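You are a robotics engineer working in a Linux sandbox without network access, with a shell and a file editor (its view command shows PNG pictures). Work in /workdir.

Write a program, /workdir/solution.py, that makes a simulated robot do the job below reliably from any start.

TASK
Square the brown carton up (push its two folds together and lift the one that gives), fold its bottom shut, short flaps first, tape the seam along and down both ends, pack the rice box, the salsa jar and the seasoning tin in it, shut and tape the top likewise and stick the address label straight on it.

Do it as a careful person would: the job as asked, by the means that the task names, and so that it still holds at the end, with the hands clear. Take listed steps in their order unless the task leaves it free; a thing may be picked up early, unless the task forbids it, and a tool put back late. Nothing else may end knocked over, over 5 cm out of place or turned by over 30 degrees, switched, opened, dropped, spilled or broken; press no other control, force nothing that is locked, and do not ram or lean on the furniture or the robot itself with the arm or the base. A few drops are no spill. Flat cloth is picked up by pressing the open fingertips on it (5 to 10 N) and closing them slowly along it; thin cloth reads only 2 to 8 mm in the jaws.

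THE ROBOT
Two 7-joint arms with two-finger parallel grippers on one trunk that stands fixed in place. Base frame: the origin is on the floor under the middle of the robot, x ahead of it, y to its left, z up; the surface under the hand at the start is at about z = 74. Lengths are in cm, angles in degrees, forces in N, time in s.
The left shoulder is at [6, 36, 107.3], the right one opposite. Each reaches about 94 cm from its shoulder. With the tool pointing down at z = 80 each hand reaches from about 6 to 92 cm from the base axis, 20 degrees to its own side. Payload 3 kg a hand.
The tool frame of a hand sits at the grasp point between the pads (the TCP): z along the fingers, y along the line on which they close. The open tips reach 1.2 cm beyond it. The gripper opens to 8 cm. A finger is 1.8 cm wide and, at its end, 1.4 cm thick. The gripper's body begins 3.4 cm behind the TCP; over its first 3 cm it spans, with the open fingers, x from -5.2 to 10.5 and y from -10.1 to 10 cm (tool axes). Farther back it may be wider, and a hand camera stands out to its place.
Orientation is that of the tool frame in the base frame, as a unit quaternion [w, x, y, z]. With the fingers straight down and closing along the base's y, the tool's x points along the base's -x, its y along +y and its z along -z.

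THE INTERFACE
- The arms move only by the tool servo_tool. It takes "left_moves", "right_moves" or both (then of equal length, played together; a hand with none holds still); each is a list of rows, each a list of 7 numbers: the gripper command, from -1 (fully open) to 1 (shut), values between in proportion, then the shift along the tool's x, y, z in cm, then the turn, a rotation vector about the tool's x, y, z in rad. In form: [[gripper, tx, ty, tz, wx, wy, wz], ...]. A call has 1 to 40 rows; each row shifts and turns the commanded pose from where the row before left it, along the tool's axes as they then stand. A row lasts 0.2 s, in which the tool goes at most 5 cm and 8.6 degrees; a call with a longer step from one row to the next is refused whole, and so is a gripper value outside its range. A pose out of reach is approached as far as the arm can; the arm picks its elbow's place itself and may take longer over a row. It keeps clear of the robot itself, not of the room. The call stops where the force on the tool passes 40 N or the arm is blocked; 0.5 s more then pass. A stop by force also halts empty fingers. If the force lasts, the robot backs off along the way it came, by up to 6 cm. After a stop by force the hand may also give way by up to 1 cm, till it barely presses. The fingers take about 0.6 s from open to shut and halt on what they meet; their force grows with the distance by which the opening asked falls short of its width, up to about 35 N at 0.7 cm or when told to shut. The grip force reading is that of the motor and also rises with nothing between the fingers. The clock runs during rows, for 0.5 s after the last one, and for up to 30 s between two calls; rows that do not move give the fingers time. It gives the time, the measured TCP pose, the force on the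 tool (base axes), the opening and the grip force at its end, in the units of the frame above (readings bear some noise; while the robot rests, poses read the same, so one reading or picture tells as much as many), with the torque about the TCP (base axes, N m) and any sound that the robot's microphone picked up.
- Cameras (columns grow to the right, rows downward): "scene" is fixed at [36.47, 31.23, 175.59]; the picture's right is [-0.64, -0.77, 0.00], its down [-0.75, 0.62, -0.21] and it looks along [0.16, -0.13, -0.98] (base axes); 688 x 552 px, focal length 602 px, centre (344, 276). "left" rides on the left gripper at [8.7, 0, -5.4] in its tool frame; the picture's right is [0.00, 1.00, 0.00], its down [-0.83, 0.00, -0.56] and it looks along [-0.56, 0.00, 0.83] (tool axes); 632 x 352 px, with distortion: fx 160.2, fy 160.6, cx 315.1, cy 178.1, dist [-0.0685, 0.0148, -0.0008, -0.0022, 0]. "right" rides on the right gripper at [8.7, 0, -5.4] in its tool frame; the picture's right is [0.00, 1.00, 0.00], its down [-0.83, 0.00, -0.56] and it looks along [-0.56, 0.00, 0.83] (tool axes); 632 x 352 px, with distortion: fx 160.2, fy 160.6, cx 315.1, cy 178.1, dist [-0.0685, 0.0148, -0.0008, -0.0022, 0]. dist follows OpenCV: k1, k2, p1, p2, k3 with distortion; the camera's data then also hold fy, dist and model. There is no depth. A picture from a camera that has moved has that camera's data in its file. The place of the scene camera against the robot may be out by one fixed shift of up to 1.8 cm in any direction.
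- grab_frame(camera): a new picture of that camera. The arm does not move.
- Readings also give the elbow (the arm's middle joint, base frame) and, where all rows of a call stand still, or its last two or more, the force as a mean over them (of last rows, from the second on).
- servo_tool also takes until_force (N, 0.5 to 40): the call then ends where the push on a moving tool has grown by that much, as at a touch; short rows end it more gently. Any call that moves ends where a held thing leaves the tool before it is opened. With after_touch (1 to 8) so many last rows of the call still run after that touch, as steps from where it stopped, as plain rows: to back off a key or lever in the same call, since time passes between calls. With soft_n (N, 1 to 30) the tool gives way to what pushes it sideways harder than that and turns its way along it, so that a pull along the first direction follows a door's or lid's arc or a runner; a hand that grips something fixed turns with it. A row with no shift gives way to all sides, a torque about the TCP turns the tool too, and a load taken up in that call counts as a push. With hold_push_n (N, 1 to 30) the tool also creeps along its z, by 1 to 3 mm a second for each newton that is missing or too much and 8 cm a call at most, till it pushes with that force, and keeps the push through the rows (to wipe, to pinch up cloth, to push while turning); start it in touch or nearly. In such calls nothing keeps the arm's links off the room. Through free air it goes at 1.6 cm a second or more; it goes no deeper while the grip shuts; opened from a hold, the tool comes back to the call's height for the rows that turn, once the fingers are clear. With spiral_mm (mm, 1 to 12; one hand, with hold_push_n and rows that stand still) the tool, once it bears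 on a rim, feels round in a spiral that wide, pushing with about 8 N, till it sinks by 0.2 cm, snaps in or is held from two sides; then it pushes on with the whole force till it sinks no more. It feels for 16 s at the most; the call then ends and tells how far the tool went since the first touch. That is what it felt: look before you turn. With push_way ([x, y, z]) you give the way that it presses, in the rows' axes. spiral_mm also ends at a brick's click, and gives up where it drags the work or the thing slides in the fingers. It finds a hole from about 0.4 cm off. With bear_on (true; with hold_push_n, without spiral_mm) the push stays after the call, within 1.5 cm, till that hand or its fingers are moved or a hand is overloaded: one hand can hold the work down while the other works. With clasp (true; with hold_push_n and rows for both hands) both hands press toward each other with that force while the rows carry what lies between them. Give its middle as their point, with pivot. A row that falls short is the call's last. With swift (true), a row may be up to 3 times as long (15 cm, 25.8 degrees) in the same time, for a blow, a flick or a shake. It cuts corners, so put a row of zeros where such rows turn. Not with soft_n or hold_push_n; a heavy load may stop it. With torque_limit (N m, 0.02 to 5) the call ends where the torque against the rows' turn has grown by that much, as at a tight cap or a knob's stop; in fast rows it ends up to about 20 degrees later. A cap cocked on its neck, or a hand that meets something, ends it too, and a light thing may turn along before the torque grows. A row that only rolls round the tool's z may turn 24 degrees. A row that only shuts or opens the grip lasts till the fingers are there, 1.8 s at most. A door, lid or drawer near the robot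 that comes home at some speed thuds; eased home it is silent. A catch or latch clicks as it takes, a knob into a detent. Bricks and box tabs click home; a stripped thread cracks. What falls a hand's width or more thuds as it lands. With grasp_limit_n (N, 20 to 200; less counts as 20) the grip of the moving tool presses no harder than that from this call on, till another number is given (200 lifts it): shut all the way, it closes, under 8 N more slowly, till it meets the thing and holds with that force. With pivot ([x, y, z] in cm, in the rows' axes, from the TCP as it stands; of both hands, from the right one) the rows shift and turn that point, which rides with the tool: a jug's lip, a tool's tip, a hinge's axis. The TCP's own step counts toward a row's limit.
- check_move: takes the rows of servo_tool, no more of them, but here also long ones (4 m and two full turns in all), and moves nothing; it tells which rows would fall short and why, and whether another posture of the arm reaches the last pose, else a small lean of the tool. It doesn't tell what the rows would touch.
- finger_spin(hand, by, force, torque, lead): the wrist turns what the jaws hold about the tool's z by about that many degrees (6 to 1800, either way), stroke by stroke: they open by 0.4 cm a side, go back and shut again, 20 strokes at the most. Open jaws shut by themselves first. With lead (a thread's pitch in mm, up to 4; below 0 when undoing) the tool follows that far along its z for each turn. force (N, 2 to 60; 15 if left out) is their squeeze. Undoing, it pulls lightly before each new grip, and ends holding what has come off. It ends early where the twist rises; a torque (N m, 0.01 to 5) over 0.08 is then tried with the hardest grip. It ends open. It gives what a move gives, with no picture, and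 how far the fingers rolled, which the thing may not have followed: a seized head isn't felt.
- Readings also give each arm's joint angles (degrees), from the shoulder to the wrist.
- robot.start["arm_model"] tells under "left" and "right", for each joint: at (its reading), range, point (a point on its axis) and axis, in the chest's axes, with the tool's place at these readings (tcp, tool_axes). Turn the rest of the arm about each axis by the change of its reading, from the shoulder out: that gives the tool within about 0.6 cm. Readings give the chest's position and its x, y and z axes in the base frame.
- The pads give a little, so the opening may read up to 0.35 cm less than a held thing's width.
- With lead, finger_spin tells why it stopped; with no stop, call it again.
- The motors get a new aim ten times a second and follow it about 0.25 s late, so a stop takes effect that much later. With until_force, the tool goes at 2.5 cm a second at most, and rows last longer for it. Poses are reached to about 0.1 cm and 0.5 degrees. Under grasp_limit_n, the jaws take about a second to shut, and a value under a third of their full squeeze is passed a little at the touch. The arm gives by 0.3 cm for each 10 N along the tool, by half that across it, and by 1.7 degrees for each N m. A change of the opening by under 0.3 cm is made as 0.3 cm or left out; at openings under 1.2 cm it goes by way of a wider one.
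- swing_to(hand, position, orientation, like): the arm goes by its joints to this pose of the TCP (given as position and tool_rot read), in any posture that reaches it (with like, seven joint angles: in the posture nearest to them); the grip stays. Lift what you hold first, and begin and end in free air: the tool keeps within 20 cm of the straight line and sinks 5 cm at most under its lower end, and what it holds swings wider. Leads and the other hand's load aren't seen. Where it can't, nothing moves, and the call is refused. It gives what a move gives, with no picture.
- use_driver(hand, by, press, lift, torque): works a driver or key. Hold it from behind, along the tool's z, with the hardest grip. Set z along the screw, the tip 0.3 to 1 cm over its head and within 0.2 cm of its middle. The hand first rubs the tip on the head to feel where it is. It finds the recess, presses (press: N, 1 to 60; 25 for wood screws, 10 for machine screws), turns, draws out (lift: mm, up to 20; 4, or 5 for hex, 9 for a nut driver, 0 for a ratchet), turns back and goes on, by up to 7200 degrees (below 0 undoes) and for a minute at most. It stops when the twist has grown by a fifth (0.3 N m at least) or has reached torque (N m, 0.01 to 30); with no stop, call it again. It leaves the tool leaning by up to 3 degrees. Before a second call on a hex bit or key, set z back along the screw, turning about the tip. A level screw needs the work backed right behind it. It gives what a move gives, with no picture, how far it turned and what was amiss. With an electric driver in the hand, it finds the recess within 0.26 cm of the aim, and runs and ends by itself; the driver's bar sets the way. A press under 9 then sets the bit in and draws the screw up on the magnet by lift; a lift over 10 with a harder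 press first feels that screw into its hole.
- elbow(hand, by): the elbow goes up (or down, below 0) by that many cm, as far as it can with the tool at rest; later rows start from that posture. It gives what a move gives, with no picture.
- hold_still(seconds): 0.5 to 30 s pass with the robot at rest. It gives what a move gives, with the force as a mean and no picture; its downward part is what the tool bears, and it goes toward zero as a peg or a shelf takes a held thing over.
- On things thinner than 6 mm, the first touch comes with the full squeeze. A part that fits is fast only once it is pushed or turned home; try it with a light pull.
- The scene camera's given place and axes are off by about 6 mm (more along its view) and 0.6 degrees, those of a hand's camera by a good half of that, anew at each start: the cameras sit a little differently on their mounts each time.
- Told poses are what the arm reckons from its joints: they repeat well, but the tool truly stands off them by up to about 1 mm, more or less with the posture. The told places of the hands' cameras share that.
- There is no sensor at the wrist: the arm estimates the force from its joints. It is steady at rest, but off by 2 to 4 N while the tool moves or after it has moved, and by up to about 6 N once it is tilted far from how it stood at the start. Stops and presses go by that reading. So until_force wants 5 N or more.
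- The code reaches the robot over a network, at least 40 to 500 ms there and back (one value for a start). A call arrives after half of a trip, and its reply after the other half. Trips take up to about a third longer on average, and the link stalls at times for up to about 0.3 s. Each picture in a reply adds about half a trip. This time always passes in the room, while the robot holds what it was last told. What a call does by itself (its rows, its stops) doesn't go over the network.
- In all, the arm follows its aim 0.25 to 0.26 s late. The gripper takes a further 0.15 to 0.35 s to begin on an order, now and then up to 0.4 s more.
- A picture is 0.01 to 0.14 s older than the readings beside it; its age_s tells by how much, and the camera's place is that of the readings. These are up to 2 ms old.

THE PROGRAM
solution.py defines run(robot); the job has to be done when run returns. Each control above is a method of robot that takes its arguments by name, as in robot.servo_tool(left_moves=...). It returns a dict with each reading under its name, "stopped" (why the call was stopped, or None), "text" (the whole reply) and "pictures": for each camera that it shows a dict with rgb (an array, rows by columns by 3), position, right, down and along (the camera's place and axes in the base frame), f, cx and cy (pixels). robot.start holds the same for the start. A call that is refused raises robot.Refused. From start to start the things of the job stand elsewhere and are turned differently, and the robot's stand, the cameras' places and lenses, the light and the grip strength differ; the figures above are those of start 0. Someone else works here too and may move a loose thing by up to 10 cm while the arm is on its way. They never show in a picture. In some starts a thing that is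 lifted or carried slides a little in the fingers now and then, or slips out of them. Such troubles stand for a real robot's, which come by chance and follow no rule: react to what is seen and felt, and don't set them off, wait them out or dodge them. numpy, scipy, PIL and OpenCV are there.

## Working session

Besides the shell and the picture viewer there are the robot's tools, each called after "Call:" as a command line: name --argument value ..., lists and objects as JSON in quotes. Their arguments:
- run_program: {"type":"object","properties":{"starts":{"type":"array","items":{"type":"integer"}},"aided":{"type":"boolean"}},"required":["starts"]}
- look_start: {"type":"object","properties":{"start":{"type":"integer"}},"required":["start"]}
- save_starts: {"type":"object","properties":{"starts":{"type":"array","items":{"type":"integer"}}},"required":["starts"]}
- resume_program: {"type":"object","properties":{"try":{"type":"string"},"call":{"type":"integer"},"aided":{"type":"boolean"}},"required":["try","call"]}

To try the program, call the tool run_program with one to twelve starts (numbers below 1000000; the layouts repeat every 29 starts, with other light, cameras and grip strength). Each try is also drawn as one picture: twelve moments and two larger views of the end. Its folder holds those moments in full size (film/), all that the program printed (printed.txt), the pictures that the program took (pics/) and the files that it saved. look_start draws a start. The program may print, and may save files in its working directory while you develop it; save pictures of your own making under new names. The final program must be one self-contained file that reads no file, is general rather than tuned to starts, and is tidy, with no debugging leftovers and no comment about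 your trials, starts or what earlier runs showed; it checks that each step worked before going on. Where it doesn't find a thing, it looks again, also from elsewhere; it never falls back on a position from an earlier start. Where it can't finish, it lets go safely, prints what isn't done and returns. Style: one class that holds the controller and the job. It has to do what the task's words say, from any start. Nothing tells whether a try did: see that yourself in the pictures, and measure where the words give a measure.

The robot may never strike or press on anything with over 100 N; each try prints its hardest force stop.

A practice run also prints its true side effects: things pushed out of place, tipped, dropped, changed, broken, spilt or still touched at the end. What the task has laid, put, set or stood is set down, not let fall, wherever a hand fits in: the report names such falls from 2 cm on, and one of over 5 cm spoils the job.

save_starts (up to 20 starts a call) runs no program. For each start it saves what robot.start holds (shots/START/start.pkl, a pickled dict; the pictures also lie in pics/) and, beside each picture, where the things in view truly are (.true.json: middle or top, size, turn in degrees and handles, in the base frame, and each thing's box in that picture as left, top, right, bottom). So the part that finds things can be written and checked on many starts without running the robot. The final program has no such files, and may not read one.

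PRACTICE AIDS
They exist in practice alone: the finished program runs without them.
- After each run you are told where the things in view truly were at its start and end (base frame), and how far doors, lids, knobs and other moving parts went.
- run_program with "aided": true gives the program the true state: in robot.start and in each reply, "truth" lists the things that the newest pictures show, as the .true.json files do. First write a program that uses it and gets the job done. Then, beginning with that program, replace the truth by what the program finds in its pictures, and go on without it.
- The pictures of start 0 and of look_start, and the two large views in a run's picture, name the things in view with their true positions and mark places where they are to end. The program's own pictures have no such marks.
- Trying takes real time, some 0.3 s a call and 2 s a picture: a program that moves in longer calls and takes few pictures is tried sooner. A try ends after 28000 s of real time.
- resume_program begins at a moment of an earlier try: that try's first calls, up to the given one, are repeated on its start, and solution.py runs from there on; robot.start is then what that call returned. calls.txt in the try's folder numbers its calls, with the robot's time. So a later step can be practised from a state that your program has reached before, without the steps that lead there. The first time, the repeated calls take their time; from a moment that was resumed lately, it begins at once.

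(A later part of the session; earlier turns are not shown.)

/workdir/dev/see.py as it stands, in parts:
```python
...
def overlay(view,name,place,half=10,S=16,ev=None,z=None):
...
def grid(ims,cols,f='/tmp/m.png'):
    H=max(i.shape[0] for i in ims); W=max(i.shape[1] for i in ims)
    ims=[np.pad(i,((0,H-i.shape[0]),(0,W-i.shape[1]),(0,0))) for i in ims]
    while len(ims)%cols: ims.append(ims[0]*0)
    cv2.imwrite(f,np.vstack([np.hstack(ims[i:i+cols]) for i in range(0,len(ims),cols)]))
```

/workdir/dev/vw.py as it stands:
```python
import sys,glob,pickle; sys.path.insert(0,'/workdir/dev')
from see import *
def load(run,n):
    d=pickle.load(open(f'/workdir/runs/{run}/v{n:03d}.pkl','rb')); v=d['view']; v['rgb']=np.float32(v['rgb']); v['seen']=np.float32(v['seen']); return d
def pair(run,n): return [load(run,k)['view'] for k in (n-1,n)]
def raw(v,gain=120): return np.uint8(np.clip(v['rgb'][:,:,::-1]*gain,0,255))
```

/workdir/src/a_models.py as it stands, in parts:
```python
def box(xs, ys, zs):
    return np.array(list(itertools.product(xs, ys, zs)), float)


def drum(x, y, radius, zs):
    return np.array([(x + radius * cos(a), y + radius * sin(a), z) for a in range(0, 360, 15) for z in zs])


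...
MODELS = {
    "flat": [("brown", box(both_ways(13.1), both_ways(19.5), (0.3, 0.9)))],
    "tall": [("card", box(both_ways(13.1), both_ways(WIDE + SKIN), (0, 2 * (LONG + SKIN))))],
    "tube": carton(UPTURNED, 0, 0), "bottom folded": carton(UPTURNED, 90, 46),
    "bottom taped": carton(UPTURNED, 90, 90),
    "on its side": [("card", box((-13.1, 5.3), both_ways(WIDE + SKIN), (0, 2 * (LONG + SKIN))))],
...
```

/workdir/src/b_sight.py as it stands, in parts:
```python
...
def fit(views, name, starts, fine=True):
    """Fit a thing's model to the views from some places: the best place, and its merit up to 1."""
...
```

Call:
run_program --starts '[0,22,3]' --aided true

```text
start 0: the program ran to its end; ended at 89 s after 28 calls; force stops 1, the hardest at 40 N; side effects: parcel is still touched; parcel back is still touched; picture: runs/051_start0/film.png
truly, at the start (base frame, cm): rice box middle [39.5, 56.7, 77.6], turned 18.0 degrees; brown carton inside top [42.0, 24.0, 82.3], turned -90.0 degrees; salsa jar middle [36.0, -9.8, 77.5], turned -90.0 degrees; seasoning tin middle [43.1, 47.5, 77.7], turned 86.0 degrees; address label middle [57.0, 53.0, 81.5], turned -90.0 degrees; brown carton back top flap middle [55.6, 8.0, 75.1], turned to 0.0 degrees (shut 90.0, open 0.0); brown carton back wall middle [46.5, 8.0, 75.1], turned to 178.0 degrees (shut 90.0, open 0.0); brown carton back bottom flap middle [37.4, 8.0, 75.1], turned to 0.0 degrees (shut 90.0, open 0.0); red tape gun middle [50.4, -18.1, 76.9], turned 10.0 degrees; label feeder middle [59.6, 53.0, 77.7], turned -90.0 degrees; brown carton front top flap middle [55.6, 24.0, 74.2], turned to 0.0 degrees (shut 90.0, open 0.0); brown carton left top flap middle [55.2, 27.5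, 74.8], turned to 0.0 degrees (shut 90.0, open 0.0); brown carton left bottom flap middle [37.7, 27.5, 74.8], turned to 0.0 degrees (shut 90.0, open 0.0); brown carton left wall middle [46.5, 27.5, 74.8], turned to 2.0 degrees (shut 90.0, open 0.0); brown carton front bottom flap middle [37.4, 24.0, 74.2], turned to 0.0 degrees (shut 90.0, open 0.0); leaflet middle [87.9, 16.0, 87.3], turned -90.0 degrees
truly, at the end (base frame, cm): brown carton middle [46.6, 26.2, 85.9], turned -94.0 degrees; rice box middle [39.5, 56.7, 77.6], turned 18.0 degrees; salsa jar middle [36.0, -9.8, 77.5], turned -90.0 degrees; seasoning tin middle [43.1, 47.5, 77.7], turned 86.0 degrees; address label middle [57.0, 53.0, 81.5], turned -90.0 degrees; brown carton back wall middle [46.6, 9.9, 85.9], turned to 90.7 degrees (shut 90.0, open 0.0); brown carton back bottom flap middle [37.5, 9.9, 85.9], turned to 0.0 degrees (shut 90.0, open 0.0); brown carton front bottom flap middle [37.5, 26.2, 85.9], turned to 0.0 degrees (shut 90.0, open 0.0); brown carton left wall middle [46.6, 18.2, 97.6], turned to 89.3 degrees (shut 90.0, open 0.0); brown carton back top flap middle [55.7, 9.9, 85.9], turned to 0.0 degrees (shut 90.0, open 0.0); brown carton front top flap middle [55.8, 26.2, 85.9], turned to 0.0 degrees (shut 90.0, open 0.0); brown carton left bottom flap middle [37.9, 18.2, 97.6], turned to 0.0 degrees (shut 90.0, open 0.0); brown carton left top flap middle [55.4, 18.2, 97.5], turned to 0.0 degrees (shut 90.0, open 0.0); brown carton right wall middle [46.6, 17.9, 74.2], turned to 89.3 degrees (shut 90.0, open 0.0); brown carton right bottom flap middle [37.9, 17.9, 74.2], turned to 0.1 degrees (shut 90.0, open 0.0); brown carton right top flap middle [55.4, 17.9, 74.2], turned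 to 0.1 degrees (shut 90.0, open 0.0)
truly, parts that move: brown carton back top flap turns from 90 (shut) to 0 (open) degrees: 0 at the start, 0 to 0 on the way, 0 at the end; brown carton back wall turns from 90 (shut) to 0 (open) degrees: 178 at the start, 45 to 178 on the way, 90.7 at the end; brown carton back bottom flap turns from 90 (shut) to 0 (open) degrees: 0 at the start, 0 to 0 on the way, 0 at the end; brown carton front top flap turns from 90 (shut) to 0 (open) degrees: 0 at the start, 0 to 0 on the way, 0 at the end; brown carton left top flap turns from 90 (shut) to 0 (open) degrees: 0 at the start, 0 to 0 on the way, 0 at the end; brown carton left bottom flap turns from 90 (shut) to 0 (open) degrees: 0 at the start, 0 to 0 on the way, 0 at the end; brown carton left wall turns from 90 (shut) to 0 (open) degrees: 2 at the start, 2 to 135 on the way, 89.3 at the end; brown carton front bottom flap turns from 90 (shut) to 0 (open) degrees: 0 at the start, 0 to 0 on the way, 0 at the end
FAILED 2 stand it on its top RuntimeError('stopped in row 7 (right hand): the force on the tool passed its limit at 40 N (the readings are from after the stop); the commanded pose is now the measured one')

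start 22: the program ran to its end; ended at 571 s after 273 calls; force stops 0; side effects: none; picture: runs/051_start22/film.png
truly, at the start (base frame, cm): rice box middle [45.4, 45.2, 77.6], turned 130.0 degrees; brown carton inside top [52.0, 19.0, 82.3], turned -90.0 degrees; salsa jar middle [46.0, -14.8, 77.5], turned -90.0 degrees; seasoning tin middle [64.6, 37.7, 77.7], turned -99.0 degrees; address label middle [67.0, 48.0, 81.5], turned -90.0 degrees; brown carton back wall middle [56.5, 3.0, 75.1], turned to 178.0 degrees (shut 90.0, open 0.0); brown carton back bottom flap middle [47.4, 3.0, 75.1], turned to 0.0 degrees (shut 90.0, open 0.0); brown carton back top flap middle [65.6, 3.0, 75.1], turned to 0.0 degrees (shut 90.0, open 0.0); brown carton left bottom flap middle [47.7, 22.5, 74.8], turned to 0.0 degrees (shut 90.0, open 0.0); red tape gun middle [60.4, -23.1, 76.9], turned 10.0 degrees; brown carton front bottom flap middle [47.4, 19.0, 74.2], turned to 0.0 degrees (shut 90.0, open 0.0); brown carton left wall middle [56.5, 22.5, 74.8], turned to 2.0 degrees (shut 90.0, open 0.0); brown carton front top flap middle [65.6, 19.0, 74.2], turned to 0.0 degrees (shut 90.0, open 0.0); brown carton left top flap middle [65.2, 22.5, 74.8], turned to 0.0 degrees (shut 90.0, open 0.0)
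truly, at the end (base frame, cm): brown carton middle [48.4, 21.3, 79.2], turned 6.0 degrees; address label middle [67.0, 48.0, 81.5], turned -90.0 degrees; brown carton front top flap middle [48.8, 17.3, 84.3], turned to 90.2 degrees (shut 90.0, open 0.0); brown carton back top flap middle [50.1, 9.1, 84.3], turned to 90.2 degrees (shut 90.0, open 0.0); brown carton left top flap middle [41.8, 12.6, 83.9], turned to 89.9 degrees (shut 90.0, open 0.0); brown carton back wall middle [50.5, 5.1, 79.2], turned to 92.0 degrees (shut 90.0, open 0.0); brown carton right top flap middle [57.0, 13.8, 83.9], turned to 89.9 degrees (shut 90.0, open 0.0); brown carton left wall middle [37.8, 12.0, 79.2], turned to 88.0 degrees (shut 90.0, open 0.0); red tape gun middle [61.9, -22.7, 76.9], turned 11.0 degrees
truly, parts that move: brown carton back wall turns from 90 (shut) to 0 (open) degrees: 178 at the start, 45 to 178 on the way, 92 at the end; brown carton back bottom flap turns from 90 (shut) to 0 (open) degrees: 0 at the start, 0 to 90.3 on the way, 90 at the end; brown carton back top flap turns from 90 (shut) to 0 (open) degrees: 0 at the start, -40.9 to 90.3 on the way, 90.2 at the end; brown carton left bottom flap turns from 90 (shut) to 0 (open) degrees: 0 at the start, 0 to 162.5 on the way, 89.7 at the end; brown carton front bottom flap turns from 90 (shut) to 0 (open) degrees: 0 at the start, 0 to 90.3 on the way, 90 at the end; brown carton left wall turns from 90 (shut) to 0 (open) degrees: 2 at the start, 2 to 135 on the way, 88 at the end; brown carton front top flap turns from 90 (shut) to 0 (open) degrees: 0 at the start, -41.7 to 90.2 on the way, 90.2 at the end; brown carton left top flap turns from 90 (shut) to 0 (open) degrees: 0 at the start, -83.3 to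 93.2 on the way, 89.9 at the end
all done

start 3: the program ran to its end; ended at 97 s after 32 calls; force stops 0; side effects: parcel is still touched; parcel back is still touched; picture: runs/051_start3/film.png
truly, at the start (base frame, cm): brown carton middle [71.5, 24.0, 74.2], turned -90.0 degrees; rice box middle [68.6, 59.7, 77.6], turned 41.0 degrees; brown carton inside top [67.0, 24.0, 82.3], turned -90.0 degrees; salsa jar middle [61.0, -9.8, 77.5], turned -90.0 degrees; seasoning tin middle [59.7, 42.1, 77.7], turned -154.0 degrees; address label middle [82.0, 53.0, 81.5], turned -90.0 degrees; tortilla warmer middle [13.5, 73.5, 77.0], turned 0.0 degrees; brown carton back bottom flap middle [62.4, 8.0, 75.1], turned to 0.0 degrees (shut 90.0, open 0.0); brown carton right bottom flap middle [62.8, 4.5, 74.5], turned to -0.0 degrees (shut 90.0, open 0.0); brown carton back wall middle [71.5, 8.0, 75.1], turned to 178.0 degrees (shut 90.0, open 0.0); handle holder middle [16.5, 91.0, 74.9], turned 0.0 degrees; brown carton back top flap middle [80.6, 8.0, 75.1], turned to 0.0 degrees (shut 90.0, open 0.0); brown carton front bottom flap middle [62.4, 24.0, 74.2], turned to 0.0 degrees (shut 90.0, open 0.0); warming stone middle [5.0, 93.5, 74.9], turned 90.0 degrees; red tape gun middle [75.4, -18.1, 76.9], turned 10.0 degrees; brown carton left bottom flap middle [62.8, 27.5, 74.8], turned to 0.0 degrees (shut 90.0, open 0.0)
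truly, at the end (base frame, cm): brown carton middle [71.8, 27.9, 85.7], turned -89.0 degrees; rice box middle [68.6, 59.7, 77.6], turned 41.0 degrees; salsa jar middle [61.0, -9.8, 77.5], turned -90.0 degrees; seasoning tin middle [59.7, 42.1, 77.7], turned -154.0 degrees; address label middle [82.0, 53.0, 81.5], turned -90.0 degrees; brown carton back wall middle [72.1, 11.6, 85.8], turned to 99.1 degrees (shut 90.0, open 0.0); brown carton back bottom flap middle [63.0, 11.4, 85.7], turned to 0.0 degrees (shut 90.0, open 0.0); brown carton front bottom flap middle [62.6, 27.7, 85.7], turned to 0.0 degrees (shut 90.0, open 0.0); brown carton left wall middle [71.9, 21.6, 97.3], turned to 80.9 degrees (shut 90.0, open 0.0); brown carton front top flap middle [80.9, 28.1, 85.7], turned to 0.0 degrees (shut 90.0, open 0.0); brown carton left bottom flap middle [63.2, 21.4, 97.2], turned to 0.0 degrees (shut 90.0, open 0.0); brown carton back top flap middle [81.3, 11.8, 85.8], turned to 0.0 degrees (shut 90.0, open 0.0); brown carton left top flap middle [80.6, 21.8, 97.3], turned to 0.0 degrees (shut 90.0, open 0.0); brown carton right wall middle [72.0, 17.9, 74.2], turned to 80.9 degrees (shut 90.0, open 0.0); brown carton right bottom flap middle [63.2, 17.7, 74.2], turned to 0.3 degrees (shut 90.0, open 0.0); label feeder middle [84.6, 53.0, 77.7], turned -90.0 degrees
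truly, parts that move: brown carton back bottom flap turns from 90 (shut) to 0 (open) degrees: 0 at the start, 0 to 0 on the way, 0 at the end; brown carton right bottom flap turns from 90 (shut) to 0 (open) degrees: -0 at the start, -0 to 0.3 on the way, 0.3 at the end; brown carton back wall turns from 90 (shut) to 0 (open) degrees: 178 at the start, 45.1 to 178 on the way, 99.1 at the end; brown carton back top flap turns from 90 (shut) to 0 (open) degrees: 0 at the start, 0 to 0 on the way, 0 at the end; brown carton front bottom flap turns from 90 (shut) to 0 (open) degrees: 0 at the start, 0 to 0 on the way, 0 at the end; brown carton left bottom flap turns from 90 (shut) to 0 (open) degrees: 0 at the start, 0 to 0 on the way, 0 at the end; brown carton left wall turns from 90 (shut) to 0 (open) degrees: 2 at the start, 2 to 134.9 on the way, 80.9 at the end; brown carton left top flap turns from 90 (shut) to 0 (open) degrees: 0 at the start, 0 to 0 on the way, 0 at the end
FAILED 2 stand it on its top RuntimeError('the right hand fell short')
```

```bash
cd /workdir; dev/lg 051_start0 2 | grep -v '^ *[F~^r]' ; dev/lg 051_start3 2| grep -v '^ *[F~^r]'; dev/lg 051_start22 2 3; dev/lg 051_start22 8 | grep -v "swing"
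```

```text
[24 t76] STEP 2 stand it on its top
[24 t76] chose [46. 18. 6.] 1s
[26 t85] mv l [44.6 31.6 91.9] F[-1.2 -0.4 0.7] w8.0 r [44.5 4.6 91.7] F[-1.2 -0.3 1.4] w8.0
[27 t87] mv l [44.6 28.5 91.9] F[-1.4 1.3 -0.5] w8.0 r [44.5 7.8 91.7] F[-0.8 -0.3 -0.1] w8.0
[28 t89] >> [] stopped in row 7 (right hand): the force on the tool passed its limit at 40 N (the reading
[28 t89] mv l [44.6 27.7 91.9] F[-1.1 0.3 -0.9] w8.0 r [44.6 8.5 91.8] F[0.2 -0.8 1.] w8.0
[28 t89] ^^^^^^^^^^^^^^^^^^^^^^^^^^^^^^^^^^^
 self.play(script[2:3])
 self.move({hand: way[1:] for hand, way in ways.items()}, step, 7, rest=2)
 try: return super().move(ways,*a,**k)
RuntimeError: stopped in row 7 (right hand): the force on the tool passed its limit at 40 N (the readings are from after the stop); the commanded pose is now the measured

 l d[0 0 0.] r[-0 -0 -0.] F[-1.1 0.3 -0.9] q[-64 28 44 143 62 81 -67.] | r d[0 0 0.] r[0 0 -0.] F[0.2 -0.8 1] q[-34 66 72 129 96 28 -88.] gap 16.8 34 37
[28 t89] END real 89
[27 t82] STEP 2 stand it on its top
[27 t82] chose [60. 12. -6.] 1s
[28 t87] swing left [-58. 33. 48. 102. 59. 94. -32.] off 1.0
[30 t93] mv l [70.5 34.6 91.8] F[-0.2 0.1 1.8] w8.0 r [67.8 7.4 91.8] F[2.1 -0.8 -0.9] w8.0
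[31 t95] mv l [70.3 31.8 92.] F[-1.4 6. 2.9] w8.0 r [68.2 10.1 91.9] F[-1.3 -10.3 2.2] w7.94
[32 t97] mv l [70.3 31. 92.2] F[2. 18.4 7.] w8.0 r [68.6 10.5 92.1] F[-3.7 -26.2 7.5] w7.78
[32 t97] ^^^^^^^^^^^^^^^^^^^^^^^^^^^^^
 self.carry(turning(start, end, quarter), end)
 self.play(script[2:3])
 self.move({hand: way[1:] for hand, way in ways.items()}, step, 7, rest=2)
 try: return super().move(ways,*a,**k)
RuntimeError: the right hand fell short

 l d[0 0 0.] r[0 0 0.] F[2 18.4 7] q[-43 60 39 86 50 86 -40.] | r d[0 0 0.] r[-0 0 -0.] F[-3.7 -26.2 7.5] q[6 52 27 88 99 54 -55.] gap 18.1 37 34
[32 t97] END real 99
[24 t71] STEP 2 stand it on its top
[24 t71] chose [50. 14. 0.] 1s
[26 t79] mv l [54.5 27.6 91.8] F[-1.4 0.5 1.8] w8.0 r [54.7 0.6 91.8] F[1.7 -1.1 2.4] w8.0
[27 t81] mv l [54.6 24.6 91.9] F[1.3 6.4 4.8] w8.0 r [54.8 3.4 91.8] F[0.2 -8.9 5.3] w7.94
[28 t83] mv l [54.6 23.6 91.9] F[-1.2 13.7 8.] w8.0 r [54.9 4.5 91.8] F[-0.1 -17.7 6.6] w7.9
[29 t84] mv l [54.6 23.6 93.2] F[-0.6 13.7 0.9] w8.0 r [54.9 4.5 93.2] F[-0.7 -14.7 -0.5] w7.9
[30 t90] mv l [56. 23.4 90.5] F[-0.6 12.4 1.9] w8.0 r [56.2 4.3 90.4] F[2.1 -14.5 1.6] w7.97
[31 t92] mv l [56.1 23.4 89.3] F[-0.8 15.1 12.1] w8.0 r [56.2 4.3 89.3] F[0. -16.6 12.9] w7.97
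[32 t94] mv l [56. 26.9 89.1] F[-0.5 2. 1.] w8.0 r [56. 0.9 89.] F[-0.7 -1.4 1.4] w8.0
[33 t96] mv l [56. 28.3 97.1] F[0.7 1. -0.1] w8.0 r [56. -0.6 97.] F[0.6 -1.7 1.5] w8.0
[37 t101] see tube [49.8 13.7 0.7] 0.72 moved [-0.2 -0.3 0.7] [50.0, 22.1, 87.1] yaw 180.0 tilt 90 baW89 leW91 riW91
[37 t101] merits tube=0.73 tall=0.64
[37 t101] STEP 3 fold its bottom
[132 t321] STEP 8 pack the rice
[132 t321] chose ['left', ([-1. , 0. , 0. , 1.2, 0. , 6.6]), (4.0)] 0s
[136 t331] mv l [44.6 45.9 88.5] F[-0.9 -1. -1.1] w6.4
[137 t331] see rice [45.2 45.3 131.6] 0.86 moved [-0.2 0.3 0.] err [-0.24, 0.12] 1.6
[138 t332] mv l [44.3 46.2 83.4] F[-0.5 -1.5 -0.1] w6.4
[139 t332] see rice [45. 45.3 133.3] 0.76 moved [-0.1 0. 1.6] err [-0.39, 0.12] 3.3
[140 t334] mv l [44.4 46.2 80.6] F[-0.4 -1.3 0.7] w6.4
[141 t336] mv l [44.4 46.2 80.6] F[-1.1 -1.6 4.4] w4.0
[142 t338] mv l [44.3 46.2 82.6] F[-0.6 -0.9 -2.9] w4.0
[147 t346] mv l [52.9 16.2 83.9] F[-1.1 -0.5 -2.6] w4.0
[148 t349] >> [] stopped in row 10 (left hand): the force on the tool changed by as much as was asked; the 
[148 t349] mv l [53. 16.2 81.4] F[-1.4 -0.7 -0.2] w4.0
[150 t352] mv l [53. 16.1 81.5] F[-0.5 -0.6 0.] w5.18
[156 t359] see spread [49.4 13.4 1.5] 0.83 moved [0. -0. -0.3] [49.3, 21.8, 79.2] yaw 1.0 tilt 90 baB90 baT-18 baW92 frB90 frT-18 leB90 leT-41 leW88 riB90 riT-39 riW88
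[156 t359] merits spread=0.84
[156 t359] STEP 9 pack the jar
[156 t359] chose ['right', ([-1. , 0. , 0. , 0. , 0. , 6.4]), (5.4)] 0s
[159 t366] mv r [45.9 -15.1 88.] F[0.1 -1. 0.8] w8.0
[160 t366] see jar [46. -14.9 0.] 0.70 moved [0. 0.2 0.] err [-0.0, -0.12] 0.0
[161 t368] mv r [46. -15. 83.1] F[-2. 0.6 1.2] w8.0
[162 t368] see jar [46. -14.9 0.] 0.74 moved [0. 0. 0.] err [-0.0, -0.08] 0.0
[163 t370] mv r [46. -15. 80.3] F[-0.5 0.7 0.8] w8.0
[164 t372] mv r [46. -15. 80.3] F[-0.2 0.4 1.1] w5.28
[165 t373] mv r [45.9 -15. 82.3] F[0.5 -0.2 -2.5] w5.28
[170 t384] mv r [45.5 10. 83.6] F[-3.2 -0.6 -0.9] w5.28
[171 t386] >> [] stopped in row 10 (right hand): the force on the tool changed by as much as was asked; the
[171 t386] mv r [45.5 10. 81.2] F[-1.4 -1.5 -0.8] w5.28
[173 t389] mv r [45.5 9.9 81.4] F[-1.3 -1.3 0.3] w6.59
[179 t396] see spread [49.3 13.1 3.] 0.83 moved [-0.1 -0.3 1.5] [49.1, 21.5, 79.2] yaw 2.0 tilt 90 baB90 baT-18 baW92 frB90 frT-18 leB90 leT-41 leW88 riB90 riT-39 riW88
[179 t396] merits spread=0.83
[179 t396] STEP 10 pack the tin
[179 t396] chose ['left', ([-1. , 0. , 0. , 0. , 0. , 6.8]), (3.4)] 0s
[182 t405] mv l [64.5 37.5 88.6] F[-0.7 -0.4 -0.4] w5.79
[183 t405] see tin [64.5 37.7 82.1] 0.67 moved [-0. 0.2 -2.5] err [-0.09, 0.01] 1.1
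[184 t406] mv l [64.5 37.7 83.6] F[-0.9 -0.4 -0.9] w5.79
[185 t406] see tin [64.5 37.6 82.1] 0.53 moved [-0. -0.1 0.] err [-0.14, -0.06] 1.1
[186 t408] mv l [64.5 37.8 80.8] F[-1.5 0.8 0.4] w5.79
[187 t410] mv l [64.5 37.7 80.8] F[-1.2 0.8 0.9] w3.39
[188 t411] mv l [64.4 37.7 82.8] F[-1.4 0. -1.8] w3.39
[193 t420] mv l [45.3 16.1 84.] F[-0.3 -0.2 -0.9] w3.39
[194 t423] >> [] stopped in row 10 (left hand): the force on the tool changed by as much as was asked; the 
[194 t423] mv l [45.4 16.1 81.6] F[-1. -0.5 -0.4] w3.39
[196 t425] mv l [45.4 16.1 81.7] F[-1.6 -0.5 -1.1] w4.58
[202 t432] see spread [49.4 13.1 3.] 0.81 moved [0.1 0. 0.] [49.1, 21.5, 79.2] yaw 2.0 tilt 90 baB90 baT-18 baW92 frB90 frT-18 leB90 leT-41 leW88 riB90 riT-39 riW88
[202 t432] merits spread=0.81
[202 t432] STEP 11 fold its top
[205 t441] mv l [63.9 14.1 90.4] F[-0.5 0.1 -0.5] w7.97 r [25.5 11.7 90.2] F[-0.9 -0.3 0.3] w8.0
[206 t445] mv l [51.5 18. 85.9] F[-1. 0.4 2.1] w7.97 r [38.1 7.8 86.] F[-0.3 1.7 4.6] w8.0
[207 t447] mv l [49.1 17.9 85.4] F[1.2 0.5 2.7] w8.0 r [38. 7.7 85.2] F[0.7 0. 5.7] w8.0
[208 t451] mv l [49.1 17.8 85.5] F[0. 0.3 3.9] w7.97 r [50.2 -0.7 91.4] F[2. 0. 2.5] w8.0
[209 t454] mv l [49.1 17.8 85.5] F[0.1 -0.2 4.] w8.0 r [49.8 8.2 86.] F[0.2 6.8 14.2] w7.97
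[210 t458] mv l [48.7 26.8 91.5] F[-1.1 -1.2 -0.1] w7.97 r [49.8 8.1 86.] F[0.7 4.7 11.7] w7.97
[211 t461] mv l [49.3 18.1 85.9] F[1.4 -6. 10.4] w7.94 r [49.7 8. 86.] F[1.2 3.3 10.2] w7.97
[212 t464] mv l [48.5 30.5 99.2] F[-1. -1.2 -0.5] w7.97 r [50.4 -4.4 99.1] F[0.9 -1. 1.3] w8.0
[216 t470] see top folded [49. 12.8 6.9] 0.82 moved [-0.3 -0.3 4.] [48.3, 21.3, 79.2] yaw 6.0 tilt 90 baB90 baT51 baW92 frB90 frT44 leB90 leT88 leW88 riB90 riT89 riW88
[216 t470] merits top folded=0.82 spread=0.26
[216 t470] STEP 12 tape its top
[216 t470] chose ['right', ([-1. , 0. , 0. , -4. , -1.7, 2.6]), 2.2] 0s
[219 t476] mv r [58.1 -25.3 86.6] F[-0.5 -2.5 1.4] w4.58
[220 t476] see gun [61.5 -22.8 11.6] 0.60 moved [-0.3 0. 0.6] err [-0.35, -0.02] 0.6
[221 t478] mv r [57.9 -25.3 81.6] F[-2.6 -0.1 3.1] w4.58
[222 t478] see gun [60.8 -22.9 11.6] 0.65 moved [-0.7 -0. 0.] err [-1.01, -0.05] 0.6
[223 t480] mv r [57.9 -25.2 76.2] F[0.7 0.1 2.5] w4.58
[224 t482] mv r [57.9 -25.3 76.3] F[0.4 -0.4 2.6] w2.21
[225 t484] mv r [57.8 -25.3 78.2] F[-1.4 -0.9 -4.] w2.21
[244 t507] mv l [40.5 11.8 92.9] F[-0.5 0. -0.3] w7.97 r [67.7 14.8 112.5] F[-1.7 -3.2 -3.4] w2.18
[245 t509] mv l [40.5 11.7 87.1] F[0.2 -0.7 9.5] w7.94 r [67.7 14.8 112.5] F[-1.9 -2.7 -3.9] w2.18
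[246 t511] mv l [40.5 11.7 86.] F[2.6 -0.3 15.5] w7.84 r [67.7 14.8 112.5] F[-1.8 -2.7 -3.8] w2.18
[247 t513] mv l [40.5 11.7 85.9] F[2.7 -0.3 16.6] w7.84 r [67.1 14.9 97.5] F[1.7 -1.6 -1.9] w2.18
[248 t515] >> ['heard: rip'] 
[248 t515] mv l [40.5 11.7 85.9] F[2.4 -0.3 16.8] w7.84 r [65.1 14.5 97.5] F[5.2 -1.7 -2.7] w2.21
[249 t517] >> ['heard: snap, rip'] 
[249 t517] mv l [40.5 11.7 85.9] F[2.2 -0.3 16.7] w7.84 r [65. 14.5 102.2] F[5.3 -1.2 -1.4] w2.21
[250 t519] >> ['heard: rip'] 
[250 t519] mv l [40.5 11.7 85.9] F[2.2 -0.4 16.6] w7.87 r [63.4 14.3 103.8] F[5.5 0.5 0.1] w2.3
[251 t523] >> ['heard: rip'] 
[251 t523] mv l [40.5 11.7 85.9] F[2.8 -0.5 15.4] w7.87 r [49.9 12.9 104.3] F[1.2 -0.9 13.6] w3.14
[252 t526] mv l [43.9 30.4 94.6] F[-0.9 -0.5 -1.2] w7.97 r [49.9 12.9 104.3] F[1.5 -1. 12.2] w3.1
[253 t532] >> ['heard: rip, rip, rip'] 
[253 t532] mv l [43.9 30.4 94.6] F[-1.7 -0.5 -1.6] w7.97 r [28.9 10.4 98.] F[0. -1.6 1.7] w2.21
[254 t535] mv l [56. 13.7 87.1] F[-2.2 -0.6 0.3] w7.97 r [28.9 10.4 98.] F[-0.3 -2.3 2.4] w2.21
[255 t537] mv l [56. 13.7 85.7] F[-5.3 1.2 9.4] w7.97 r [28.9 10.4 98.] F[0. -2.3 1.8] w2.21
[256 t539] mv l [56. 13.7 85.7] F[-5.2 1. 9.2] w7.97 r [24.4 9.8 98.] F[0.7 -3.7 2.5] w2.21
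[257 t542] mv l [56.1 13.7 85.7] F[-2.9 0.5 8.8] w7.97 r [23.1 9.7 95.8] F[-4.5 -2. -1.8] w2.21
[258 t544] >> ['heard: snap'] 
[258 t544] mv l [56.1 13.7 85.7] F[-2.9 0.6 8.8] w7.97 r [23.1 9.8 90.1] F[-2.5 -2.5 -1.6] w2.21
[259 t547] mv l [56.1 13.7 85.7] F[-3.1 0.4 8.9] w7.97 r [19.9 9.3 95.] F[2.2 -1. -2.6] w2.21
[260 t549] mv l [54.8 23.6 99.6] F[-2. -1.3 -1.5] w7.97 r [20. 9.3 106.1] F[0.4 -2. -1.7] w2.21
[264 t559] mv r [57.9 -25.2 78.8] F[-0.8 0.7 -4.6] w2.21
[265 t561] >> [] stopped in row 10 (right hand): the force on the tool changed by as much as was asked; the
[265 t561] mv r [57.8 -25.3 76.3] F[-1.6 -0.3 0.1] w2.21
[267 t564] mv r [57.9 -25.3 76.4] F[-0.5 0.1 1.7] w4.61
[273 t571] see top taped [49.2 12.9 6.1] 0.85 moved [0.1 0.1 -0.8] [48.4, 21.3, 79.2] yaw 6.0 tilt 90 baB90 baT90 baW92 frB90 frT90 leB90 leT90 leW88 riB90 riT90 riW88
[273 t571] merits top taped=0.85 top folded=0.81
[273 t571] END real 555
```

```bash
cd /workdir; sed -n '/^def gun_pose/,/^def quarter/p' dev/ex.py | head -75; grep -A30 -i "tape\|wall" runs/040*/printed.txt | cut -c1-160 | tail -24; dev/lg 051_start22 4 5 | sed -n '9,32p' | sed 's/mv l.* r / r /'
```

```text
def gun_pose(c,yaw,z0,x,h,phi,y=0):
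    """roller centre at x along the seam, h over the hinge plane"""
    e=rot(Z,yaw)@X; n=rot(Z,yaw)@Y; p=np.radians(phi)
    u=e*np.cos(p)-Z*np.sin(p); v=e*np.sin(p)+Z*np.cos(p)
    return (c+e*x+n*y+Z*(z0+h)-u*(14.2-GU)+v*3.45,frame(n,x=-u),1)
def gun_grasp(gc,gyaw):
    u=rot(Z,gyaw)@X; v=rot(Z,gyaw)@Y
    return gc+u*GU-v*1.7,frame(-Z,x=-u)
def hold_pose(c,yaw,z0,x,h,tilt=40):
    e=rot(Z,yaw)@X; n=rot(Z,yaw)@Y
    R=rot(n,-tilt)@frame(-Z,x=-e)
    return (c+e*x+Z*(z0+h)-R@V(0.9*np.sign(tilt),0,1.2),R,-1)
def ft(b,tag,h='right'):
    fl(b,tag); t=[t for t in b.last['truth'] if 'tape' in t['name']]
    print('      T',b.last[h+'_wrist_torque'],'w',b.width(h),[(x['name'],x.get('centre'),x.get('yaw'),x.get('tilt')) for x in t])
def flip(b,c,yaw,c2,sq=0.45,el0=25,el1=42):
    e=rot(Z,yaw)@X; n=rot(Z,yaw)@Y
    def W(cc,z,a,el,d):
        out=[]
        for sg in(1,-1):
            R=rot(e,sg*el)@rot(n,a)@frame(-sg*n,x=Z)
            k=-1 if a>90 else 1
            out.append((cc+Z*z+n*sg*(8.35+d)-R@V(0.75*k*np.clip(el/8,0,1),0,1.2),R,-1))
        return out
    def mv(pts,tag,**kw):
        ws=[W(*p) for p in pts]; two(b,[w[0] for w in ws],[w[1] for w in ws],tag,**kw)
    pre=[(c,107,0,el0,8),(c,87.3,0,el0,3)]
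    air=[(c,97,0,el0,-sq),(c,97,0,8,-sq),(c,97,0,0,-sq)]
    turn=[(c+(c2-c)*a/180,97,a,0,-sq) for a in range(20,181,20)]
    fin=[(c2,96,180,8,-sq),(c2,90,180,el1,-sq)]
    for i,h in((1,'right'),(0,'left')): b.swing(h,[W(*p)[i] for p in pre+air+turn+fin+[(c2,79,180,el1,0)]])
    mv(pre,'pre',v=3); mv([(c,87.3,0,el0,-sq)],'clasp',v=0.7)
    mv(air[:1],'up'); mv(air[1:],'level'); mv(turn[:4],'80');b.snap('scene','f1'); mv(turn[4:],'180'); mv(fin,'tilted')
    for z in(82,81,80.5,80): mv([(c2,z,180,el1,-sq)],z)
    mv([(c2,80,180,el1,2),(c2,100,180,el1,6)],'free'); b.snap('scene','f2')
def clasp_pose(p,n,a,d,g=-1):
    """p grip centre; a roll about n (0 = camera up); d gap to wall"""
    out=[]
    for sg in(1,-1):
        R=rot(n,a)@frame(-sg*n,x=Z)
        out.append((p+n*sg*(8.35+d+1.2),R,g))
    return out
def cmv(b,ws,tag,**kw):
    b.path({'left':[w[0] for w in ws],'right':[w[1] for w in ws]},hold=2,**kw)
    print(tag,'t%.0f'%b.last['time'],b.force('left'),b.force('right'),b.joints('left').round(0),b.joints('right').round(0)); b.carton()
def quarter(b,c0,yaw0,c1,yaw1,off,a0,da,below,g=-1,sq=0.6,swing=False):
wall t506 L [ 2.6 -0.8 14.3] R [ 4.7  1.9 -1.3] baT90 frB90 frT90 leB90 leT90 leW88 riB90 riT90 ([53.3, 21.8, 79.2], 1.0, 90)  rip
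      T [-0.33, -0.58, 0.3] w 2.19 [('red tape gun', [71.7, 13.5, 93.6], 1.0, 90)]
   >> heard: rip t 507.9
up t508 L [ 2.5 -0.7 14.2] R [ 3.5  1.9 -1.4] baT90 frB90 frT90 leB90 leT90 leW88 riB90 riT90 ([53.3, 21.8, 79.2], 1.0, 90)  rip
      T [-0.35, -0.61, 0.14] w 2.19 [('red tape gun', [71.6, 13.5, 98.4], -1.0, 90)]
   >> heard: rip t 510.4
corner t510 L [ 3.  -0.6 13.9] R [3.7 2.6 5.1] baT90 frB90 frT90 leB90 leT90 leW88 riB90 riT90 ([53.3, 21.8, 79.2], 1.0, 90)  rip
      T [-0.35, 0.16, 0.5] w 2.19 [('red tape gun', [69.6, 13.6, 99.8], 177.0, 90)]
   >> heard: rip, rip, rip t 514.2
top t514 L [ 3.  -0.5 13.7] R [2.1 1.8 7.3] baT90 frB90 frT90 leB90 leT90 leW88 riB90 riT90 ([53.3, 21.8, 79.2], 1.0, 90)  rip, rip, rip
      T [-0.31, 0.03, 0.36] w 2.19 [('red tape gun', [56.2, 13.6, 99.8], 177.0, 90)]
away t518 L [ 4.  -1.7  0.8] R [2.8 1.7 7.9] baT90 frB90 frT90 leB90 leT90 leW88 riB90 riT90 ([53.3, 21.8, 79.2], 1.0, 90)  
   >> heard: rip, rip t 523.4
tilted t523 L [ 2.8 -0.8  0.7] R [1.4 0.7 4.4] baT90 frB90 frT90 leB90 leT90 leW88 riB90 riT90 ([53.3, 21.8, 79.2], 1.0, 90)  rip, rip
      T [-0.3, -0.64, 0.26] w 2.19 [('red tape gun', [37.8, 13.5, 97.3], 0.0, 90)]
over t528 L [ 0.8 -1.1 -0.1] R [1.  1.7 2.9] baT90 frB90 frT90 leB90 leT90 leW88 riB90 riT90 ([53.3, 21.8, 79.2], 1.0, 90)  
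STOP t=528.7 | l [61.01 13.87 85.75] F[ 0.4  0.4 -0.9] w7.98 g0.1 | r [33.4  13.84 98.  ] F[ 0.4  2.  -0.5] w2.19 g32.0 stopped in row 3 (left hand): the force 
stopped in row 3 (left hand): the force on the tool passed its limit at 40 N (the readings are from after the stop); the commanded pose is now the measured one
[58 t145] mv r [56.2 -25.6 78.3] F[-0.1 -0.6 -2.4] w2.18
[61 t151] swing left [-21. -70. 59. 157. 55. 43. -1.] off 1.0
[63 t156]  r [68. 13.5 120.3] F[0.4 -1.3 -1.6] w2.21
[64 t158]  r [67.9 13.5 120.3] F[0.9 -2.8 -1.3] w2.21
[65 t160]  r [67.9 13.5 120.3] F[0.9 -2.8 -1.3] w2.21
[66 t162]  r [67.5 13.6 105.3] F[0.8 -2.2 -2.4] w2.18
[67 t164]  r [65.4 13.4 105.3] F[7.1 -1.4 -1.9] w2.24
[68 t166] >> ['heard: rip'] 
[68 t166]  r [65.4 13.4 110.] F[4.9 -1.4 -3.1] w2.24
[69 t169] >> ['heard: rip'] 
[69 t169]  r [63.7 13.4 111.4] F[6.3 -1.1 0.5] w2.37
[70 t172] >> ['heard: rip, rip'] 
[70 t172]  r [50. 13.6 112.] F[2.5 -0.8 16.2] w3.39
[71 t175]  r [50. 13.6 112.] F[2.9 -0.5 16.2] w3.39
[72 t181] >> ['heard: rip, rip, rip, rip'] 
[72 t181]  r [29. 13.5 105.5] F[2. -1.4 1.7] w2.3
[73 t184]  r [29. 13.5 105.5] F[1.7 -2.7 2.] w2.3
[74 t186]  r [29. 13.5 105.6] F[1.9 -2.7 1.8] w2.3
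[75 t189] >> ['heard: rip'] 
[75 t189]  r [24.4 13.5 105.5] F[1. -2.7 2.2] w2.27
[76 t192]  r [23.3 13.6 103.5] F[-1.3 -1.8 8.2] w2.5
[77 t194] >> ['heard: rip'] 
[77 t194]  r [23.3 13.6 97.9] F[0.6 -2.7 9.6] w3.26
[78 t197] >> ['heard: rip, snap'] 
```

```bash
cd /workdir; ls runs/051_start22/v*.pkl | xargs -n1 basename | tr '\n' ' '; cat > /tmp/b.py <<'E'
from vw import *
import os
ns=sorted(int(f[-7:-4]) for f in glob.glob('runs/051_start22/v*.pkl'))
pick=[n for n in ns if 85<n<110][:4]+[202,273]
a=[raw(load('051_start22',n)['view'],150)[0:300,130:500] for n in pick]
grid([cv2.resize(x,None,fx=1.2,fy=1.2) for x in a],3)
E
dev/py /tmp/b.py
```

```text
v003.pkl v004.pkl v006.pkl v007.pkl v009.pkl v010.pkl v023.pkl v024.pkl v036.pkl v037.pkl v048.pkl v049.pkl v053.pkl v055.pkl v092.pkl v093.pkl v106.pkl v107.pkl v120.pkl v121.pkl v131.pkl v132.pkl v137.pkl v139.pkl v155.pkl v156.pkl v160.pkl v162.pkl v178.pkl v179.pkl v183.pkl v185.pkl v201.pkl v202.pkl v215.pkl v216.pkl v220.pkl v222.pkl v272.pkl v273.pkl 
```

View /tmp/m.png

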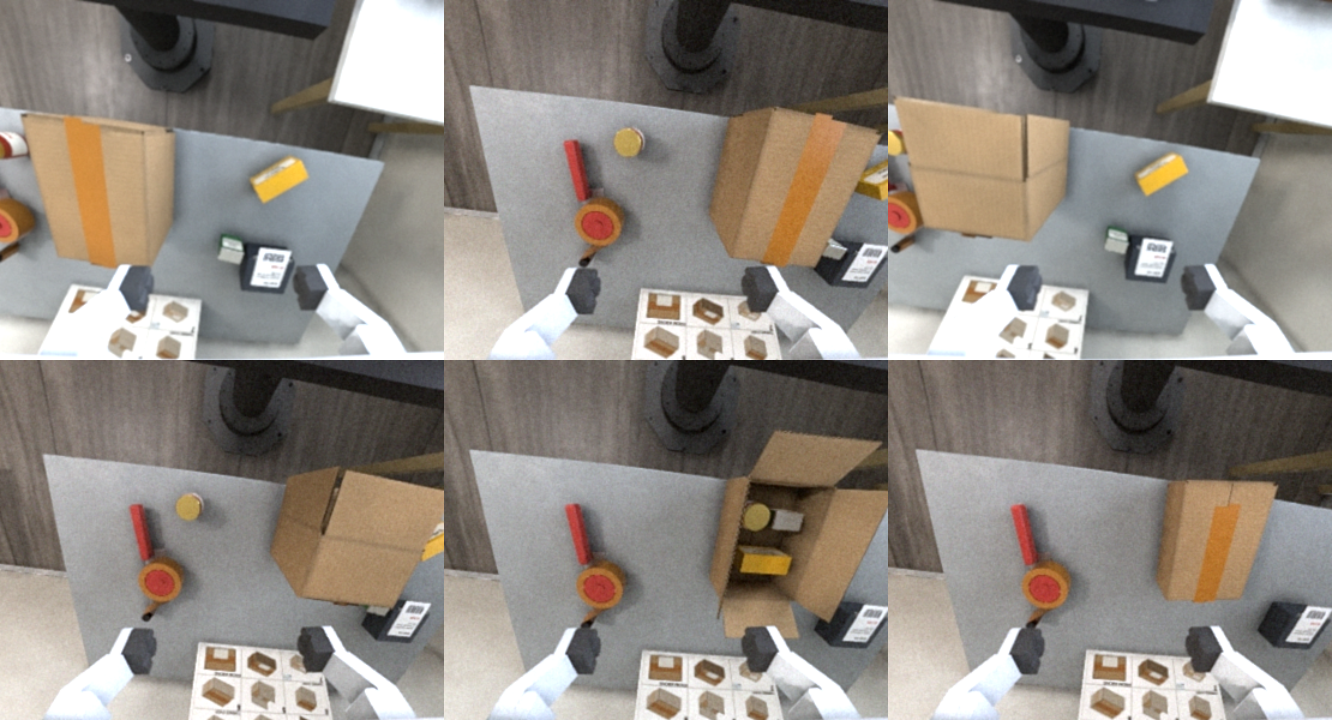

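```bash
cd /workdir; cat > /tmp/b.py <<'E'
from vw import *
ims=[]
for run,n in(('051_start22',53),('051_start22',55),('049_start0',54),('049_start0',57)):
    d=load(run,n); t=d['T']['red tape gun']; P=np.array([*t['centre'][:2],t['yaw']]); print(t['size'],t['centre'],fit([d['view']],'gun',[P])[0]-P)
    ims.append(overlay(d['view'],'gun',P,half=19,S=18)[170:520])
grid(ims,2)
E
dev/py /tmp/b.py
```

```text
[30.7, 12.5, 5.8] [60.4, -23.1, 76.9] [-0.4  -0.04  0.85]
[30.7, 12.5, 5.8] [60.4, -23.1, 76.9] [-1.06 -0.07  0.96]
[30.7, 12.5, 5.8] [50.4, -18.1, 76.9] [-0.03  0.07  0.  ]
[30.7, 12.5, 5.8] [50.4, -18.1, 76.9] [-0.88  0.07  0.39]
```

View /tmp/m.png

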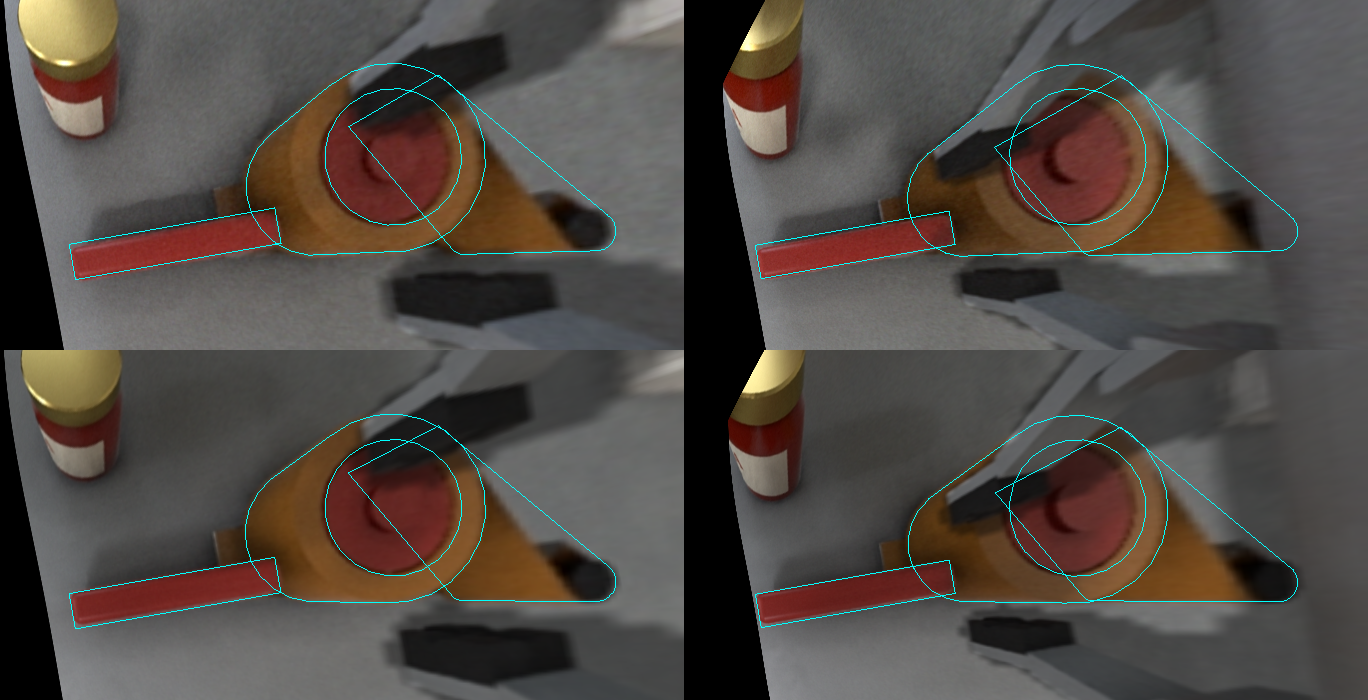

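```bash
cd /workdir; cat > /tmp/b.py <<'E'
from vw import *
MODELS['g2']=[MODELS['gun'][0],("orange dark", np.r_[drum(14.2, -5.15, 1.1, (0.9, 5.3)), box((6.0,), (2.0,), (0.9, 5.3))]),("orange", drum(3.6, 0.9, 5.3, (0.9, 5.4))), ("red", drum(3.6, 0.9, 3.8, (5.5,)))]
MODELS['g3']=[("red", box((-15.3, -2.5), (-2.8, -0.6), (1.3, 4.5)))]
for run,n in(('051_start22',53),('051_start22',55),('051_start22',220),('051_start22',222),('049_start0',54),('049_start0',57),('049_start0',10),('051_start22',10),('051_start3',13),('051_start22',273)):
    d=load(run,n); t=d['T']['red tape gun']; P=np.array([*t['centre'][:2],t['yaw']])
    print(n,*[f"{(r[0]-P).round(2)} {r[1]:.2f}" for r in [fit([d['view']],m,[P+(.5,.3,2)]) for m in('gun','g2','g3')]],sep=' | ')
E
dev/py /tmp/b.py
```

```text
53 | [-0.41 -0.1   0.87] 0.58 | [0.1  0.   0.76] 0.70 | [-0.05  0.19  2.  ] 0.86
55 | [-1.   -0.07  0.76] 0.63 | [-0.17  0.07  0.62] 0.66 | [0.01 0.19 2.  ] 0.86
220 | [-0.35 -0.03  0.48] 0.60 | [0.1  0.05 0.48] 0.72 | [-0.05  0.16  1.66] 0.87
222 | [-1.   -0.07  0.62] 0.65 | [-0.17  0.11  0.48] 0.68 | [0.17 0.07 0.99] 0.86
54 | [-0.23  0.04  0.19] 0.59 | [0.28 0.11 0.33] 0.69 | [0.11 0.3  1.33] 0.85
57 | [-0.86  0.04  0.48] 0.61 | [ 0.1   0.23 -0.23] 0.67 | [-0.01  0.34  1.66] 0.82
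10 | [ 0.02  0.15 -0.06] 0.48 | [ 0.1   0.15 -0.2 ] 0.54 | [0.06 0.44 1.66] 0.84
10 | [-0.01 -0.14  0.62] 0.48 | [ 0.1  -0.14  0.76] 0.60 | [0.09 0.12 2.  ] 0.86
13 | [-0.79  0.26  0.08] 0.58 | [-0.16  0.3  -0.23] 0.66 | [-0.05  0.48  1.33] 0.79
273 | [-0.17 -0.1   0.62] 0.54 | [ 0.1  -0.03  0.76] 0.66 | [0.1  0.12 2.  ] 0.86
```

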